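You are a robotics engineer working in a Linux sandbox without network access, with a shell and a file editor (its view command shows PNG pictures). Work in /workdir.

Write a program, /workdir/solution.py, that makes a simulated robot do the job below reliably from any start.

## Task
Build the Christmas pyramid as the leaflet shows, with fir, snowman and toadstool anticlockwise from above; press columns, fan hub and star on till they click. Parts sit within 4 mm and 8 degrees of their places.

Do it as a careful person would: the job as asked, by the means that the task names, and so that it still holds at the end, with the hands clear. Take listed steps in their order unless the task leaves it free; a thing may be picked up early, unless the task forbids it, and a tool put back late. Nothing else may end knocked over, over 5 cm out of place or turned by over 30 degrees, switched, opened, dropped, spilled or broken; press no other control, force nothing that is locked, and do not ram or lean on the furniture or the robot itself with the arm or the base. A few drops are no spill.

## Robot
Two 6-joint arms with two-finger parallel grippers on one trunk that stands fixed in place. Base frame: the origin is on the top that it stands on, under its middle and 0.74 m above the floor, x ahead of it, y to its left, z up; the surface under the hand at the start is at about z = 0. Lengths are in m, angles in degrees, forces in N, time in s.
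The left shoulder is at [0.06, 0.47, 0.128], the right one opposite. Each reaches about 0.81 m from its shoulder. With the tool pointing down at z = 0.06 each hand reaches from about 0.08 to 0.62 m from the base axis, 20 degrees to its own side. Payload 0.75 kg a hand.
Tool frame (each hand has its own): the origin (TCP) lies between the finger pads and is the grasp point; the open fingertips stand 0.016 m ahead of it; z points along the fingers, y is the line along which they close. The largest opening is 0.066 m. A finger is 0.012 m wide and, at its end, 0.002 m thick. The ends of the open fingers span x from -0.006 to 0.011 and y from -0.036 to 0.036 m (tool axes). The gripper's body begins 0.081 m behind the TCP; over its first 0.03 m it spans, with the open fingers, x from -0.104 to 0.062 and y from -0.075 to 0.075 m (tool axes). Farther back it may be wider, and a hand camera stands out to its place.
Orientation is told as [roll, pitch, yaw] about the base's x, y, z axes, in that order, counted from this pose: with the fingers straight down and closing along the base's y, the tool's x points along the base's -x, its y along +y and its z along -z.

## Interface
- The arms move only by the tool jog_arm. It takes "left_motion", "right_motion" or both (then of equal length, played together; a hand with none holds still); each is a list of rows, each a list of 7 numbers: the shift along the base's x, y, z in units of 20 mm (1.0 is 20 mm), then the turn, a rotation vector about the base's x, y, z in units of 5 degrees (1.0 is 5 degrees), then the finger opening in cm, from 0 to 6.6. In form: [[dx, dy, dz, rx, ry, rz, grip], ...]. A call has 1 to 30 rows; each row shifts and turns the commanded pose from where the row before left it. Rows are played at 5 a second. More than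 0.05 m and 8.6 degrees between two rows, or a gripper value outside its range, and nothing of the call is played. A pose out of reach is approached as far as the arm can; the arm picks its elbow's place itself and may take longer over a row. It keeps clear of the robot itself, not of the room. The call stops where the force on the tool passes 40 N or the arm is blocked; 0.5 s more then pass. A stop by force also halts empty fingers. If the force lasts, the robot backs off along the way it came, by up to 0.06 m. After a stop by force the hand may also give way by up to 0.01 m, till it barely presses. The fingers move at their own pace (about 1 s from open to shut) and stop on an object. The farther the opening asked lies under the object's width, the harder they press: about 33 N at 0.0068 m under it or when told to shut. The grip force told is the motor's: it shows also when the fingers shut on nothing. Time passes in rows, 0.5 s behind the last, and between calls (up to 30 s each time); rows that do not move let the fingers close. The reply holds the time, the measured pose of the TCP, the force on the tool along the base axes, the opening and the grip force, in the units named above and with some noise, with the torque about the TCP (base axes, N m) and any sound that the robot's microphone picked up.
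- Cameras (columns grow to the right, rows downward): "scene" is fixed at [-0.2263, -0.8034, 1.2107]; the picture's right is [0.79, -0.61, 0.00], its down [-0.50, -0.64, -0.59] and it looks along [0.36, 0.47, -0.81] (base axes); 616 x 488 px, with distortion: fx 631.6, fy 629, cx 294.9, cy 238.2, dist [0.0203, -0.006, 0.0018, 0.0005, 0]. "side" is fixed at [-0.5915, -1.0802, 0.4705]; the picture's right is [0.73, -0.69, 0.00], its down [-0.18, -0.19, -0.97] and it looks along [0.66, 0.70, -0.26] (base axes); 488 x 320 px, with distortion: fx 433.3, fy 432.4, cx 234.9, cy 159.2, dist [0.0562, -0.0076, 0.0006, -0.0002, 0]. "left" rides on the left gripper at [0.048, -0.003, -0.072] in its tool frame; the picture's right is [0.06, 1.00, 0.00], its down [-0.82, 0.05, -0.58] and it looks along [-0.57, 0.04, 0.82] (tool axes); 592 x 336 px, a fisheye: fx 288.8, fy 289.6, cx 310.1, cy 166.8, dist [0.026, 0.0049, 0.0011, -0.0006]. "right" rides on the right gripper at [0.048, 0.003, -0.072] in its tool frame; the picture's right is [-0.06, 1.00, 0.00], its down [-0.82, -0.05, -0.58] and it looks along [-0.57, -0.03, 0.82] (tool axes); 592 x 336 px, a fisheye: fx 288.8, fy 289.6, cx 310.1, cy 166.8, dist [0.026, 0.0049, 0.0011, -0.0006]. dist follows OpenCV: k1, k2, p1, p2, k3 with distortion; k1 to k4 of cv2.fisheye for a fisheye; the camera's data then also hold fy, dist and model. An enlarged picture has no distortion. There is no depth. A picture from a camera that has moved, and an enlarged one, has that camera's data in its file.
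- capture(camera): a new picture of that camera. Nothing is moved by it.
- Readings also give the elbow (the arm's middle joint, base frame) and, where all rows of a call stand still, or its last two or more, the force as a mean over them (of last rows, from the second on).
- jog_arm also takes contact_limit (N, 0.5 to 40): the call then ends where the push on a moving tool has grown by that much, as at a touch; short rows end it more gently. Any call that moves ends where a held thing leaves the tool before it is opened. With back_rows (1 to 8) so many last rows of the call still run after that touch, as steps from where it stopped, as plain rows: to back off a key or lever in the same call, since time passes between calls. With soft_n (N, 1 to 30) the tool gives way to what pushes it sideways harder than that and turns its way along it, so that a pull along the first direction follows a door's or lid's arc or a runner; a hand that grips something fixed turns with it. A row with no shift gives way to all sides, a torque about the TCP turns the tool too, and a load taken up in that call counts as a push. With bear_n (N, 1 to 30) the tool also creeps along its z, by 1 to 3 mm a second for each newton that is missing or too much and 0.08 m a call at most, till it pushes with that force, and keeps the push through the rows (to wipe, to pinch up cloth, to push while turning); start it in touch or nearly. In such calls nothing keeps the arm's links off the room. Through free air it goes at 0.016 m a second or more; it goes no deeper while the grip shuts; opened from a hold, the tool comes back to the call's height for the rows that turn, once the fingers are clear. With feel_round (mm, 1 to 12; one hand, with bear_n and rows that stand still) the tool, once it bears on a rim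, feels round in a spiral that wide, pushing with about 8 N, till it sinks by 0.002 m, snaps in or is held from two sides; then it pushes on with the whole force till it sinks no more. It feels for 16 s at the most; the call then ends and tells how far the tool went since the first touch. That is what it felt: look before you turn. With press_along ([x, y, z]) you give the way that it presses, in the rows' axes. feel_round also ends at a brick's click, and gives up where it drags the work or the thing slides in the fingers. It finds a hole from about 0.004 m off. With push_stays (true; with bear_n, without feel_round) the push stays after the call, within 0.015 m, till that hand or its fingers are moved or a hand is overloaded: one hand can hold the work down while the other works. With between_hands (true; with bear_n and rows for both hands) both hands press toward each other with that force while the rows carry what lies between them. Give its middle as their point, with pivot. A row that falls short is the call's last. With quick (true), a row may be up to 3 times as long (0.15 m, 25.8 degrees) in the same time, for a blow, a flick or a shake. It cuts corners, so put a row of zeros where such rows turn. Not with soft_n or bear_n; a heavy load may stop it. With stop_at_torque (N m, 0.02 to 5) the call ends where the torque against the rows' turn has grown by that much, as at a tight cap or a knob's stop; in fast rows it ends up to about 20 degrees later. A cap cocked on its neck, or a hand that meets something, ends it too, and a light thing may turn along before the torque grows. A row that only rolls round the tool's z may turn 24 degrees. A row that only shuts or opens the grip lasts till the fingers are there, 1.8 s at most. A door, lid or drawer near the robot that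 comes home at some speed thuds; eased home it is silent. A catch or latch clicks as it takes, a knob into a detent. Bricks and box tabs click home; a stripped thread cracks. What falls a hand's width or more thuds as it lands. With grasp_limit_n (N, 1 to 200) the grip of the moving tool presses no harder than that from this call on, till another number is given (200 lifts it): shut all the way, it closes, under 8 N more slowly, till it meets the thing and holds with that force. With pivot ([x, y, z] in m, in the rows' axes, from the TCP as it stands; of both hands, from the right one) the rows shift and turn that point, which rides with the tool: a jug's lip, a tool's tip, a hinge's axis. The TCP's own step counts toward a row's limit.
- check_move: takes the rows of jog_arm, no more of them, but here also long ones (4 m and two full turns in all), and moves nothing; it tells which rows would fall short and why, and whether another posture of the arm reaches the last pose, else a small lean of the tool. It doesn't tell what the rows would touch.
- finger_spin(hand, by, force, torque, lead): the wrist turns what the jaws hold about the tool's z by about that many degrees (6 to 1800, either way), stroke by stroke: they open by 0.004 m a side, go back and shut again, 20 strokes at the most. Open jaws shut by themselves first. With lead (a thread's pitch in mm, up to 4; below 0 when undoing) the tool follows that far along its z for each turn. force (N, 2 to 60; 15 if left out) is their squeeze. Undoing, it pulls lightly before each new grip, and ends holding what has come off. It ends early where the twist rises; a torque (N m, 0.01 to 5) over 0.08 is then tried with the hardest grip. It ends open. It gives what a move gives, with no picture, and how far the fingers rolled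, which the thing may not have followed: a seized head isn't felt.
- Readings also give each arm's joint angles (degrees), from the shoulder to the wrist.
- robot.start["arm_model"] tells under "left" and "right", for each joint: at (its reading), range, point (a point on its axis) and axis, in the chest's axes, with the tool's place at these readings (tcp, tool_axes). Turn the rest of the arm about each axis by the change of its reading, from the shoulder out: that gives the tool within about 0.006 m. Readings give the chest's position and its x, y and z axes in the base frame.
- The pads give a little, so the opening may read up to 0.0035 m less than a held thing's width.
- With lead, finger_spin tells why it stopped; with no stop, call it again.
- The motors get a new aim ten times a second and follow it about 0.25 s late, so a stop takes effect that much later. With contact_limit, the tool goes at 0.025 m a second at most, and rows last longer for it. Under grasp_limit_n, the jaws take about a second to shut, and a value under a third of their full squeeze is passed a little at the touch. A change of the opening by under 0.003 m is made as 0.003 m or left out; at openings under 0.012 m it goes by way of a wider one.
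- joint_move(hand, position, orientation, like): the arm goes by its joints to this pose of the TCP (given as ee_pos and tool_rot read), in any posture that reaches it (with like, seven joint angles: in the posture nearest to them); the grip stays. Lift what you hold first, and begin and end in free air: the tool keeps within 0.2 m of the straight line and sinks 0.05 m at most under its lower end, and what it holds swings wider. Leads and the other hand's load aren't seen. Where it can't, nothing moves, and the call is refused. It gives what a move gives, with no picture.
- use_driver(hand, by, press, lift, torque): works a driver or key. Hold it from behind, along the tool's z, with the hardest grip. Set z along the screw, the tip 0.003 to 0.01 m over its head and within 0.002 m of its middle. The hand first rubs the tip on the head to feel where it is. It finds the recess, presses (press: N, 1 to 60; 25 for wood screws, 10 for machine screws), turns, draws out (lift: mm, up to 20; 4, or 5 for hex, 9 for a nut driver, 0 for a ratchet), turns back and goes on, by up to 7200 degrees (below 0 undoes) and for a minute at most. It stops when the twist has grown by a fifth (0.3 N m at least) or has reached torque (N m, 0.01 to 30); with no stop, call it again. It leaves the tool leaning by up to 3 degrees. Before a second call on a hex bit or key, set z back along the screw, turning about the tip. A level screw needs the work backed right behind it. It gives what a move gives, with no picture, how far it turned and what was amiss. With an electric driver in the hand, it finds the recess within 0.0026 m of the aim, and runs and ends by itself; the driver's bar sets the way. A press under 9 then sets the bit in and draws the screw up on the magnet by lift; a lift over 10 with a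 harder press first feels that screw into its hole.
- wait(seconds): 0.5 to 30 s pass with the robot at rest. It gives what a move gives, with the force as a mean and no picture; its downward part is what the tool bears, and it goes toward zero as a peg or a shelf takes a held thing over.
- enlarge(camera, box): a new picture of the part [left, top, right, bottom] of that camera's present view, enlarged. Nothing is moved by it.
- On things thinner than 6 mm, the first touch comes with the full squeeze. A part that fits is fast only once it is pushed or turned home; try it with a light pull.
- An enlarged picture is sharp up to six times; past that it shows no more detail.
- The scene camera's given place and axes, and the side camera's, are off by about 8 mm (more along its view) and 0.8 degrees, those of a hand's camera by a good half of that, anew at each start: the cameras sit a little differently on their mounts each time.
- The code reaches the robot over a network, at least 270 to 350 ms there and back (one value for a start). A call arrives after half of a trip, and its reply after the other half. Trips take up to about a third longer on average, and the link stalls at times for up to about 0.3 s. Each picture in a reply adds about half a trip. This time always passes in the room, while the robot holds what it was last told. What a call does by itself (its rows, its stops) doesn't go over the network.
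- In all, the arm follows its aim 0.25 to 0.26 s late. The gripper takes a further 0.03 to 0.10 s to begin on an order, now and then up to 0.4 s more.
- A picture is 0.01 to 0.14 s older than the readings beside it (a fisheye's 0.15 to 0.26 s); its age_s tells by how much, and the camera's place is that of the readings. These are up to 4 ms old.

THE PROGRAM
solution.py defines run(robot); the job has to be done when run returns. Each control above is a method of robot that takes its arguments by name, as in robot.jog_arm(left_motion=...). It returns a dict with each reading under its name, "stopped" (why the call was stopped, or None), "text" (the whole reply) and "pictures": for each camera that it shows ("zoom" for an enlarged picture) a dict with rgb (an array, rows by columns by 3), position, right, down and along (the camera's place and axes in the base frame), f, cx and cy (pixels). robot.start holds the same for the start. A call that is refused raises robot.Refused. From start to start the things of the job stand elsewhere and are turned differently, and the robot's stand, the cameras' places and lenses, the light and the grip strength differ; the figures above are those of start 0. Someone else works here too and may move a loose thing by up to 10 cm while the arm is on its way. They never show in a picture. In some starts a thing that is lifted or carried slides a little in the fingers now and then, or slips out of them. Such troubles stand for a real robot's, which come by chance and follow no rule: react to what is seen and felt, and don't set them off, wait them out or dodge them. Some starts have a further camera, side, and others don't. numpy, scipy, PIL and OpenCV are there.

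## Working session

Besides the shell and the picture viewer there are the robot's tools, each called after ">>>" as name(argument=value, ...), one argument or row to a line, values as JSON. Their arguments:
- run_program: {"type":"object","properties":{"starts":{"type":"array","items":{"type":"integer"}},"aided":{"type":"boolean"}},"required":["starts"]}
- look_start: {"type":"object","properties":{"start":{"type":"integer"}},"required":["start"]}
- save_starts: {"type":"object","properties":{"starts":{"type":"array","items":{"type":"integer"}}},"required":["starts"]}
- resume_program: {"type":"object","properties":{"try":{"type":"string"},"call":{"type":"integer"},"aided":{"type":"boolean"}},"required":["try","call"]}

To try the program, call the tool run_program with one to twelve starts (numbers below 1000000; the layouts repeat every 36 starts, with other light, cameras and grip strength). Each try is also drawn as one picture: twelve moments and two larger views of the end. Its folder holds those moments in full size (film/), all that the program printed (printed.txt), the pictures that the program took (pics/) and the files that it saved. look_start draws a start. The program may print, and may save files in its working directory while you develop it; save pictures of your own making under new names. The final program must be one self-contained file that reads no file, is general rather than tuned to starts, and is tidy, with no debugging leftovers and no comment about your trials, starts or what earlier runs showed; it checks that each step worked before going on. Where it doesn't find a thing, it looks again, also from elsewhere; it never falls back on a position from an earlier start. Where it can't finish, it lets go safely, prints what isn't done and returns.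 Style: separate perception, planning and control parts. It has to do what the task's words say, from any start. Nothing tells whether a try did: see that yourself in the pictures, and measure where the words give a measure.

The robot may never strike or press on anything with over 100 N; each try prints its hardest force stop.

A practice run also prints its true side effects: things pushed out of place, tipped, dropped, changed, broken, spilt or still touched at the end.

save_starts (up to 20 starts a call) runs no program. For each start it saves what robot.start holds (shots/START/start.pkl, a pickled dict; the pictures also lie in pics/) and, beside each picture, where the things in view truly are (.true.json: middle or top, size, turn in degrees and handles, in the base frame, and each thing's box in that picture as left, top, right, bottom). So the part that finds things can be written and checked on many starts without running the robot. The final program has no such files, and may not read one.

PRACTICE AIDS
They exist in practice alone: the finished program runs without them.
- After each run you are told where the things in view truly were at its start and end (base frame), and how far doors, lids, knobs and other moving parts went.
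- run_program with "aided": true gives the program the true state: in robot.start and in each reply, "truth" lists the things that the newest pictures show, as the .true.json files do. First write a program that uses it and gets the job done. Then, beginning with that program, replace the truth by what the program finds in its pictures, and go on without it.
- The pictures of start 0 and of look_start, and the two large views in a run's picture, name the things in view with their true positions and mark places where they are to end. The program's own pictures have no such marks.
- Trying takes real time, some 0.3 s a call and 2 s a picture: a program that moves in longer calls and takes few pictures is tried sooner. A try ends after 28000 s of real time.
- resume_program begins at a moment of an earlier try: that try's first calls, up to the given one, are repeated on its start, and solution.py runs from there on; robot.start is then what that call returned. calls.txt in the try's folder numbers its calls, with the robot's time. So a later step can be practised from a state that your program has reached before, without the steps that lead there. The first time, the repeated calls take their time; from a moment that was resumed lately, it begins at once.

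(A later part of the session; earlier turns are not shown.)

View /tmp/a.png

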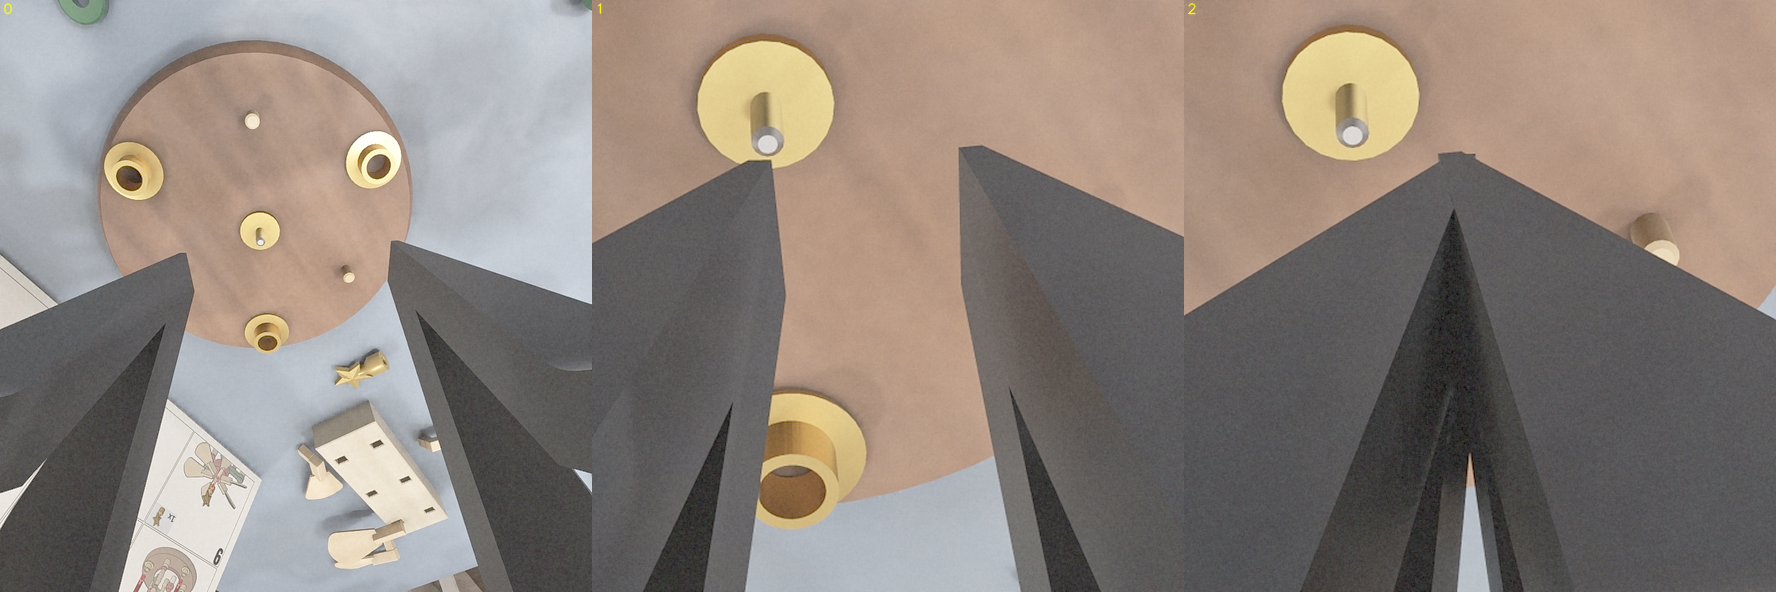

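```bash
cd /workdir; ls; wc -l src/* dev/*; ls runs
```

```text
dev
pics
runs
shots
solution.py
src
start0
tools
      8 src/00_head.py
     90 src/10_maths.py
     91 src/20_mesh.py
     16 src/35_paints.py
    255 src/40_vision.py
     74 src/50_chain.py
      0 dev/__pycache__
     90 dev/base0.py
     27 dev/eng.py
     58 dev/ex.py
     29 dev/f_base.py
     22 dev/f_base2.py
     42 dev/f_finger.py
     32 dev/shapefit.py
     10 dev/t1.py
     18 dev/t2.py
      5 dev/t3.py
    867 total
002_start0
003_start0
004_start0
005_start0
006_start8
007_start2
008_start0wc: dev/__pycache__: Is a directory
```

```bash
cd /workdir; cat src/00_head.py src/10_maths.py src/20_mesh.py src/35_paints.py
```

```text
"""Builds the Christmas pyramid with two arms, in the order of the leaflet."""

from collections import namedtuple

import cv2
import numpy as np
from scipy.spatial.transform import Rotation

# ----------------------------------------------------------------------------
# Geometry
# ----------------------------------------------------------------------------

MM = 0.001
DEG = np.pi / 180
EX, EY, EZ = np.eye(3)
TOOL_DOWN = np.diag([-1.0, 1.0, -1.0])


def unit(v):
    v = np.asarray(v, float)
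    return v / (np.linalg.norm(v, axis=-1, keepdims=True) + 1e-12)


def norm(v):
    return float(np.linalg.norm(v))


def wrap(angle, period=2 * np.pi):
    return (angle + period / 2) % period - period / 2


def skew(v):
    return np.array([[0, -v[2], v[1]], [v[2], 0, -v[0]], [-v[1], v[0], 0.0]])


def rot(vector):
    """Rotation matrix of a rotation vector."""
    return cv2.Rodrigues(np.asarray(vector, float))[0]


def rotvec(matrix):
    return Rotation.from_matrix(matrix).as_rotvec()


def turn_between(a, b):
    """The shortest rotation that takes direction a to direction b."""
    a, b = unit(a), unit(b)
    axis = np.cross(a, b)
    if norm(axis) < 1e-9:
        axis = np.cross(a, EX if abs(a[0]) < 0.9 else EY)
    return rot(unit(axis) * np.arccos(np.clip(a @ b, -1, 1)))


def angle_between(a, b):
    return float(np.arccos(np.clip(unit(a) @ unit(b), -1, 1)))


def frame(rotation=None, origin=(0, 0, 0)):
    pose = np.eye(4)
    if rotation is not None:
        pose[:3, :3] = rotation
    pose[:3, 3] = origin
    return pose


def upright(origin, yaw=0.0):
    return frame(rot(EZ * yaw), origin)


def heading(pose):
    return float(np.arctan2(pose[1, 0], pose[0, 0]))


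def inverse(pose):
    return frame(pose[:3, :3].T, -pose[:3, :3].T @ pose[:3, 3])


def apply(pose, points):
    return np.asarray(points, float) @ pose[:3, :3].T + pose[:3, 3]


def shifted(pose, shift):
    return frame(pose[:3, :3], pose[:3, 3] + shift)


def nudged(pose, twist):
    """The pose shifted by twist[:3] and turned about its origin by twist[3:]."""
    return frame(rot(twist[3:]) @ pose[:3, :3], pose[:3, 3] + twist[:3])


def twist_between(start, end):
    return np.r_[end[:3, 3] - start[:3, 3], rotvec(end[:3, :3] @ start[:3, :3].T)]


def polar(radius, angle, z=0.0):
    return np.array([radius * np.cos(angle), radius * np.sin(angle), z])


# ----------------------------------------------------------------------------
# Perception: solid models
# ----------------------------------------------------------------------------

TABLE, WOOD, PALE, BROWN, GOLD, STEEL, WHITE, RED, GREEN, BLACK, HOLLOW = range(11)


class Mesh:
    """A closed skin lofted over rings (mm); a ring of one point is an apex."""

    def __init__(self, rings, paints, closed=False):
        rings = [np.atleast_2d(np.asarray(ring, float)) for ring in rings]
        count = max(len(ring) for ring in rings)
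        first = np.cumsum([0] + [len(ring) for ring in rings])
        index = [first[i] + np.arange(count) % len(ring) for i, ring in enumerate(rings)]
        if closed:
            index.append(index[0])
        faces, paint = [], []
        for low, high, colour in zip(index, index[1:], np.broadcast_to(paints, len(index) - 1)):
            for face in (np.c_[low, np.roll(low, -1), np.roll(high, -1)],
                         np.c_[low, np.roll(high, -1), high]):
                if len(set(face[0])) == 3:
                    faces.append(face)
                    paint.append(np.full(count, colour))
        self.verts = np.vstack(rings) * MM
        self.faces = np.vstack(faces)
        self.paint = np.concatenate(paint)
        a, b, c = self.verts[self.faces.T]
        if np.sum(np.cross(a, b) * c) < 0:
            self.faces = self.faces[:, ::-1]
            a, c = c, a
        self.normals = unit(np.cross(b - a, c - a))
        self.centre = (self.verts.min(0) + self.verts.max(0)) / 2
        self.radius = np.linalg.norm(self.verts - self.centre, axis=1).max()
        halves = np.sort(np.stack([self.faces, np.roll(self.faces, -1, 1)], 2).reshape(-1, 2), 1)
        order = np.lexsort(halves.T)
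        self.edges = halves[order[::2]]
        self.sides = (order // 3).reshape(-1, 2)
        left, right = self.sides.T
        bent = np.sum(self.normals[left] * self.normals[right], 1) < np.cos(33 * DEG)
        self.marked = bent | (self.paint[left] != self.paint[right])

    def facing(self, eye):
        return np.sum(self.normals * (eye - self.verts[self.faces[:, 0]]), 1) > 0

    def visible_edges(self, eye):
        """Vertex pairs of the outline and of the creases that face the eye."""
        left, right = self.facing(eye)[self.sides.T]
        return self.edges[(left != right) | (left & self.marked)]

    def cast(self, eye, rays):
        """Indices of the rays that hit, with the distance and the face of each hit."""
        towards = self.centre - eye
        near = np.flatnonzero(towards @ towards - np.maximum(rays @ towards, 0) ** 2 < self.radius ** 2)
        front = np.flatnonzero(self.facing(eye)) if len(near) else []
        if len(front) == 0:
            return near[:0], np.zeros(0), near[:0]
        a, b, c = self.verts[self.faces[front].T] - eye
        beams = rays[near].astype(np.float32)
        inside = np.ones((len(near), len(front)), bool)
        for p, q in ((a, b), (b, c), (c, a)):
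            inside &= beams @ unit(np.cross(p, q)).astype(np.float32).T <= 0
        ray, face = np.nonzero(inside)
        normal = self.normals[front[face]]
        depth = np.sum(normal * a[face], 1) / np.minimum(np.sum(normal * rays[near[ray]], 1), -1e-9)
        order = np.lexsort((depth, ray))
        nearest = order[np.diff(ray[order], prepend=-1) != 0]
        return near[ray[nearest]], depth[nearest], front[face[nearest]]


def lathe(profile, paints, at=(0, 0, 0), sides=24, closed=False):
    """A turned piece from its (radius, height) profile."""
    angles = np.arange(sides) * 2 * np.pi / sides
    circle = np.c_[np.cos(angles), np.sin(angles), np.zeros(sides)]
    return Mesh([(circle * r if r else 0) + EZ * z + at for r, z in profile], paints, closed)


def loft(rings, paint, place=np.eye(4)):
    """A piece with flat ends over convex rings."""
    rings = [apply(place, ring) for ring in rings]
    return Mesh([rings[0].mean(0)] + rings + [rings[-1].mean(0)], paint)


def oblong(x0, x1, y0, y1, z):
    return np.array([[x0, y0, z], [x1, y0, z], [x1, y1, z], [x0, y1, z]], float)


def block(x0, x1, y0, y1, z0, z1, paint, place=np.eye(4)):
    return loft([oblong(x0, x1, y0, y1, z0), oblong(x0, x1, y0, y1, z1)], paint, place)


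def paint_tones():
    """Mean tone of each paint, and its spread along and across its line of shading."""
    table = {
        TABLE: (-0.10, 0.13, 4.95, 0.06, 0.06, 0.35), WOOD: (0.22, -0.33, 5.0, 0.06, 0.10, 0.4),
        PALE: (0.14, -0.22, 5.1, 0.05, 0.08, 0.4), BROWN: (0.36, -0.25, 4.55, 0.07, 0.08, 0.35),
        GOLD: (0.25, -0.8, 4.9, 0.12, 0.25, 0.45), STEEL: (0.0, 0.02, 4.8, 0.12, 0.15, 0.5),
        WHITE: (0.03, -0.03, 5.3, 0.04, 0.05, 0.25), RED: (1.0, 0.0, 4.3, 0.25, 0.1, 0.4),
        GREEN: (-0.4, -0.3, 4.3, 0.15, 0.12, 0.45), BLACK: (0.0, 0.0, 3.6, 0.07, 0.07, 0.3),
        HOLLOW: (0.25, -0.2, 3.7, 0.2, 0.2, 0.35)}
    return [(np.float32(v[:3]), np.float32(np.diag(1 / np.array(v[3:]))), 0.5 * np.log(np.prod(v[3:])))
            for _, v in sorted(table.items())]


PAINT_TONES = paint_tones()
```

```bash
cd /workdir; cat src/40_vision.py src/50_chain.py
```

```text
# ----------------------------------------------------------------------------
# Perception: pictures, and the fit of a model's edges to them
# ----------------------------------------------------------------------------

class Lens:
    """Projection of a pinhole, a radially distorted or a fisheye camera."""

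    def __init__(self, picture):
        self.focal = np.array([picture["f"], picture.get("fy", picture["f"])], float)
        self.centre = np.array([picture["cx"], picture["cy"]], float)
        self.model = picture.get("model")
        self.dist = picture.get("dist")
        self.size = np.array(picture["rgb"].shape[1::-1])

    def _stretch(self, radius):
        k, square = self.dist, radius * radius
        if self.model == "fisheye":
            return 1 + square * (k[0] + square * (k[1] + square * (k[2] + square * k[3])))
        return 1 + square * (k[0] + square * k[1]) if self.model else np.ones_like(radius)

    def project(self, points):
        points = np.atleast_2d(points)
        aside = np.hypot(points[:, 0], points[:, 1]) + 1e-12
        if self.model == "fisheye":
            radius = np.minimum(np.arctan2(aside, points[:, 2]), 1.8)
        else:
            radius = np.minimum(aside / np.maximum(points[:, 2], 1e-6), 2.5)
        return points[:, :2] * (radius * self._stretch(radius) / aside)[:, None] * self.focal + self.centre

    def rays(self, pixels):
        flat = (np.atleast_2d(pixels) - self.centre) / self.focal
        seen = np.hypot(flat[:, 0], flat[:, 1]) + 1e-12
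        radius = seen
        for _ in range(6 if self.model else 0):
            radius = seen / self._stretch(radius)
        angle = radius if self.model == "fisheye" else np.arctan(radius)
        return np.c_[flat * (np.sin(angle) / seen)[:, None], np.cos(angle)]

    def shows(self, pixels, margin=0):
        return np.all((pixels >= margin) & (pixels <= self.size - 1 - margin), axis=-1)


def told_pose(picture):
    """The camera pose that comes with a picture."""
    u, _, v = np.linalg.svd(np.c_[picture["right"], picture["down"], picture["along"]])
    return frame(u @ v, picture["position"])


def tones(rgb):
    """Per pixel: log red/green, log blue/green and log brightness."""
    logs = np.log(cv2.GaussianBlur(rgb.astype(np.float32), (0, 0), 0.8) + 14)
    return np.dstack([logs[..., 0] - logs[..., 1], logs[..., 2] - logs[..., 1], logs.mean(2)])


def likeness(tone):
    """How well each tone suits each paint, relative to the paint that suits it best."""
    flat = tone.reshape(-1, 3)
    cost = np.empty((len(PAINT_TONES), len(flat)), np.float32)
    for paint, (mean, whiten, bias) in enumerate(PAINT_TONES):
        cost[paint] = 3 * np.log1p(np.sum(((flat - mean) @ whiten) ** 2, 1) / 6) + bias
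    return np.exp(cost.min(0) - cost).reshape((-1,) + tone.shape[:-1])


def sample(image, pixels):
    pixels = pixels.astype(np.float32)
    return cv2.remap(image, pixels[..., 0], pixels[..., 1], cv2.INTER_LINEAR, borderMode=cv2.BORDER_REPLICATE)


class View:
    """A picture with the pose of its camera and the bodies that ride with that camera."""

    def __init__(self, picture, pose, tint=(0, 0, 0), riders=()):
        self.rgb = picture["rgb"]
        self.lens = Lens(picture)
        self.pose = pose
        self.riders = list(riders)
        self.tone = tones(self.rgb) - np.asarray(tint, np.float32)
        self._paints = None

    @property
    def paints(self):
        if self._paints is None:
            self._paints = likeness(self.tone)
        return self._paints

    @property
    def eye(self):
        return self.pose[:3, 3]

    def project(self, points):
        return self.lens.project(apply(inverse(self.pose), np.atleast_2d(points)))

    def rays(self, pixels):
        return self.lens.rays(pixels) @ self.pose[:3, :3].T

    def on_level(self, pixels, height):
        rays = self.rays(pixels)
        return self.eye + rays * ((height - self.eye[2]) / np.minimum(rays[:, 2:], -0.02))

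    def scale(self, point):
        """Pixels per metre at a point."""
        return self.lens.focal[0] / norm(point - self.eye)

    def cast(self, pixels, bodies):
        """Distance, paint, normal and body number of what each pixel would show."""
        rays = self.rays(pixels)
        depth = np.full(len(rays), 9.0)
        paint = np.full(len(rays), TABLE)
        normal = np.zeros((len(rays), 3))
        owner = np.full(len(rays), -1)
        for number, (meshes, pose) in enumerate(bodies):
            eye, beams = apply(inverse(pose), self.eye), rays @ pose[:3, :3]
            for mesh in meshes:
                hit, distance, face = mesh.cast(eye, beams)
                nearer = distance < depth[hit]
                hit, face = hit[nearer], face[nearer]
                depth[hit], paint[hit], owner[hit] = distance[nearer], mesh.paint[face], number
                normal[hit] = mesh.normals[face] @ pose[:3, :3].T
        return depth, paint, normal, owner


class Outline:
    """Points along the edges that a body would show in a view, with the paints on both sides."""

    def __init__(self, view, meshes, pose, scenery=(), most=450):
        eye = apply(inverse(pose), view.eye)
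        ends = np.vstack([mesh.verts[mesh.visible_edges(eye)] for mesh in meshes])
        tips = view.project(apply(pose, ends.reshape(-1, 3))).reshape(-1, 2, 2)
        span = np.clip(tips, -30, view.lens.size + 30)
        length = np.linalg.norm(tips[:, 1] - tips[:, 0], axis=1)
        length *= np.all(np.abs(span[:, 1] - span[:, 0]) + (span[:, 0] == tips[:, 0]) > 0, 1)
        total = np.cumsum(np.minimum(length, 900))
        spacing = max(2.5, total[-1] / most / 1.5)
        marks = np.arange(spacing / 2, total[-1], spacing)
        edge = np.searchsorted(total, marks)
        share = ((total[edge] - marks) / np.minimum(length[edge], 900))[:, None]
        points = ends[edge, 0] * share + ends[edge, 1] * (1 - share)
        world = apply(pose, points)
        pixels = view.project(world)
        along = unit(view.project(apply(pose, points + 1e-4 * unit(ends[edge, 1] - ends[edge, 0]))) - pixels)
        across = np.c_[-along[:, 1], along[:, 0]]
        bodies = [(meshes, pose)] + list(scenery) + view.riders
        probes = np.vstack([pixels, pixels - 1.6 * across, pixels + 1.6 * across])
        depth, paint, normal, owner = (np.stack(np.split(x, 3)) for x in view.cast(probes, bodies))
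        keep = view.lens.shows(pixels, 3) & (depth[0] > np.linalg.norm(world - view.eye, axis=1) - 0.6 * MM)
        keep &= (owner[1] == 0) | (owner[2] == 0)
        self.step = np.abs(depth[1] - depth[2]) > 3 * MM + 8 / view.scale(pose[:3, 3])
        keep &= (paint[1] != paint[2]) | self.step | (np.sum(normal[1] * normal[2], 1) < 0.8)
        self.view, self.step, self.source = view, self.step[keep], (edge[keep], share[keep])
        self.points, self.pixels, self.across = points[keep], pixels[keep], across[keep]
        self.paint, self.own = paint[1:, keep], owner[1:, keep] == 0
        self.plain = self.paint[0] != self.paint[1]

    def __len__(self):
        return len(self.points)

    def _suits(self, pixels, side):
        """Likeness of the pixels (one row a point) to the paint expected on that side."""
        x, y = np.moveaxis(np.clip(np.rint(pixels), 0, self.view.lens.size - 1).astype(int), -1, 0)
        value = self.view.paints[self.paint[side][:, None], y, x]
        floor = np.where(self.own[side], 0.04, 0.2)[:, None]
        return floor + (1 - floor) * value

    def find_edges(self, reach):
        """Offsets and merits of the likeliest picture edges on the normal of each point."""
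        offsets = np.arange(-reach - 2, reach + 3.0)
        line = self.pixels[:, None] + self.across[:, None] * offsets[:, None]
        along = np.c_[self.across[:, 1], -self.across[:, 0]][:, None]
        tone = sum(sample(self.view.tone, line + k * along) for k in (-1.3, 0, 1.3)) / 3
        weights = np.where(self.plain[:, None], [1.0, 1.0, 0.6], [0.3, 0.3, 1.0])[:, None]
        slope = np.linalg.norm((tone[:, 2:] - tone[:, :-2]) * weights, axis=2)
        before, here, after = slope[:, :-2], slope[:, 1:-1], slope[:, 2:]
        peak = (here >= before) & (here > after)
        place = offsets[2:-2] + 0.5 * (after - before) / np.maximum(2 * here - before - after, 1e-6) * peak
        spots = self.pixels[:, None] + self.across[:, None] * place[..., None]
        merit = peak * here ** 2 / (here ** 2 + 0.07 ** 2) * self.view.lens.shows(spots, 2)
        merit *= self._suits(spots - 2.5 * self.across[:, None], 0) * self._suits(spots + 2.5 * self.across[:, None], 1)
        best = np.argsort(-merit, 1)[:, :8]
        return np.take_along_axis(place, best, 1), np.take_along_axis(merit, best, 1)

    def best_shift(self, reach):
        """The shift in the picture that suits the paints best, and its score."""
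        step = max(1.0, reach / 16)
        grid = np.arange(-reach, reach + 0.1, step)
        shifts = np.stack(np.meshgrid(grid, grid), -1).reshape(-1, 2)
        score = np.zeros(len(shifts))
        spots = self.pixels[:, None] + shifts
        for depth in (0.8 * step + 1, 2 * step + 2):
            offset = depth * self.across[:, None]
            score += (self._suits(spots - offset, 0) * self._suits(spots + offset, 1))[self.plain].sum(0)
        score *= (1 - 0.1 * np.sum(shifts ** 2, 1) / reach ** 2) / (2 * max(self.plain.sum(), 1))
        return shifts[score.argmax()], score.max()

    def misfit(self, pose):
        """Offset of each point along its normal at another pose, and its rate with a twist."""
        world = apply(pose, self.points)
        pixels = self.view.project(world)
        rate = np.stack([np.sum((self.view.project(world + 1e-5 * axis) - pixels) * self.across, 1)
                         for axis in np.eye(3)], 1) / 1e-5
        return np.sum((pixels - self.pixels) * self.across, 1), np.c_[rate, np.cross(world - pose[:3, 3], rate)]


def spread(shift, tilt, spin=None, rise=None):
    """Information matrix of a pose that is known within these limits (m, degrees)."""
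    sigma = [shift, shift, shift if rise is None else rise, tilt * DEG, tilt * DEG,
             (tilt if spin is None else spin) * DEG]
    return np.diag(1 / np.square(sigma))


Fit = namedtuple("Fit", "pose information quality count")
NO_FIT = Fit(None, np.zeros((6, 6)), 0.0, 0)


def fit_body(views, meshes, guess, prior, scenery=(), reach=3 * MM, start=None, most=450):
    """Refine the pose of a body till its edges lie on those of the pictures."""
    pose = guess if start is None else start
    for sharpen in (1, 0.35, 0):
        tracks = []
        for view in views:
            outline = Outline(view, meshes, pose, scenery, most)
            if len(outline) >= 8:
                scale = view.scale(apply(pose, outline.points.mean(0)))
                width = float(np.clip(sharpen * reach * scale, 3, 60))
                tracks.append((outline, width, 0.7 + 0.07 * MM * scale, *outline.find_edges(int(width) + 2)))
        if not tracks:
            return NO_FIT
        for narrow in (0.6, 0.5, 0.4, 0.3, 0.25, 0.2, 0.2):
            information, pull, hits = np.zeros((6, 6)), np.zeros(6), []
            for outline, width, blur, places, merits in tracks:
                offset, rate = outline.misfit(pose)
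                sigma = max(narrow * width, blur)
                errors = places - offset[:, None]
                votes = merits * np.exp(-0.5 * (errors / sigma) ** 2)
                weight = 1 / (votes.sum(1) + 0.12) / (4 * sigma ** 2)
                information += rate.T @ (rate * (weight * votes.sum(1))[:, None])
                pull += rate.T @ (weight * (votes * errors).sum(1))
                hit = (merits * np.exp(-0.5 * (errors / (1.5 * blur)) ** 2)).max(1)
                hits.append(np.c_[np.minimum(hit / 0.4, 1), np.where(outline.plain, 1, 0.25)])
            pose = nudged(pose, np.linalg.solve(information + prior, pull - prior @ twist_between(guess, pose)))
    hits = np.vstack(hits)
    return Fit(pose, information, float(np.average(hits[:, 0], weights=hits[:, 1])), len(hits))


def slide_to_match(view, meshes, pose, reach, scenery=(), level=False):
    """Shift a pose across the line of sight (or on its level) to where the paints suit best."""
    outline = Outline(view, meshes, pose, scenery, most=160)
    if outline.plain.sum() < 8:
        return pose, 0.0
    middle = apply(pose, outline.points.mean(0))
    shift, score = outline.best_shift(max(3.0, reach * view.scale(middle)))
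    pixel = view.project(middle) + shift
    moved = view.on_level(pixel, middle[2]) if level else view.eye + view.rays(pixel) * norm(middle - view.eye)
    return shifted(pose, moved[0] - middle), score


# ----------------------------------------------------------------------------
# Planning: the arm's joints
# ----------------------------------------------------------------------------

def about(axis, angles):
    """Rotation matrices about the y (1) or z (2) axis."""
    angles = np.asarray(angles, float)
    i, j = ((2, 0), (0, 1))[axis - 1]
    turn = np.zeros(angles.shape + (3, 3))
    turn[..., axis, axis] = 1
    turn[..., i, i] = turn[..., j, j] = np.cos(angles)
    turn[..., j, i] = np.sin(angles)
    turn[..., i, j] = -np.sin(angles)
    return turn


class Chain:
    """Waist, shoulder, elbow and a spherical wrist, measured from the robot's arm model."""

    AXES = (2, 1, 1, 2, 1, 2)

    def __init__(self, model, chest):
        used = [i for i, axis in enumerate(model["axis"]) if norm(axis) > 0.5]
        points = np.array(model["point"])[used] + chest
        sense = np.array([1.0 if axis == 1 else np.sign(model["axis"][0][2]) for axis in self.AXES])
        self.limits = np.sort(np.array(model["range"])[used] * DEG * sense[:, None], 1)
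        self.shoulder = points[1]
        waist, lift = np.array(model["at"])[used][:2] * DEG * sense[:2]
        self.upper = (points[2] - points[1]) @ about(2, waist) @ about(1, lift) * [1, 0, 1]
        self.fore = norm(points[4] - points[2])
        self.hand = norm(np.array(model["tcp"]) + chest - points[4])

    def links(self, joints):
        """Axes of the joints, the points that they pass through, and the pose of the tool."""
        turn, turns = np.eye(3), []
        for axis, angle in zip(self.AXES, joints):
            turn = turn @ about(axis, angle)
            turns.append(turn)
        elbow = self.shoulder + turns[1] @ self.upper
        wrist = elbow + turns[2][:, 2] * self.fore
        axes = np.array([each[:, axis] for each, axis in zip(turns, self.AXES)])
        points = np.array([self.shoulder, self.shoulder, elbow, wrist, wrist, wrist])
        return axes, points, frame(turn, wrist + turn[:, 2] * self.hand)

    def forward(self, joints):
        return self.links(joints)[2]

    def jacobian(self, joints):
        axes, points, tool = self.links(joints)
        return np.c_[np.cross(axes, tool[:3, 3] - points), axes].T

    def solve(self, pose):
        """Joint angles for tool poses, elbow up; NaN where the arm is too short."""
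        reach = pose[..., :3, 3] - self.hand * pose[..., :3, 2] - self.shoulder
        waist = np.arctan2(reach[..., 1], reach[..., 0])
        length, upper = np.linalg.norm(reach, axis=-1), norm(self.upper)
        slant = np.arctan2(np.hypot(reach[..., 0], reach[..., 1]), reach[..., 2])
        crook = np.arctan2(self.upper[0], self.upper[2])
        with np.errstate(invalid="ignore"):
            lift = slant - crook - np.arccos((upper ** 2 + length ** 2 - self.fore ** 2) / (2 * upper * length))
            bend = crook + np.arccos((length ** 2 - upper ** 2 - self.fore ** 2) / (2 * upper * self.fore))
        rest = np.swapaxes(about(2, waist) @ about(1, lift + bend), -1, -2) @ pose[..., :3, :3]
        return np.stack([waist, lift, bend, np.arctan2(rest[..., 1, 2], rest[..., 0, 2]),
                         np.arccos(np.clip(rest[..., 2, 2], -1, 1)),
                         np.arctan2(rest[..., 2, 1], -rest[..., 2, 0])], -1)

    def leeway(self, joints):
        """Least distance of any joint from its stop or from a singular posture (radians)."""
        low, high = self.limits.T.copy()
        low[2], low[4] = 16 * DEG, 10 * DEG
        low[3], high[3] = -130 * DEG, 130 * DEG
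        return np.nan_to_num(np.minimum(joints - low, high - joints).min(-1), nan=-1.0)
```

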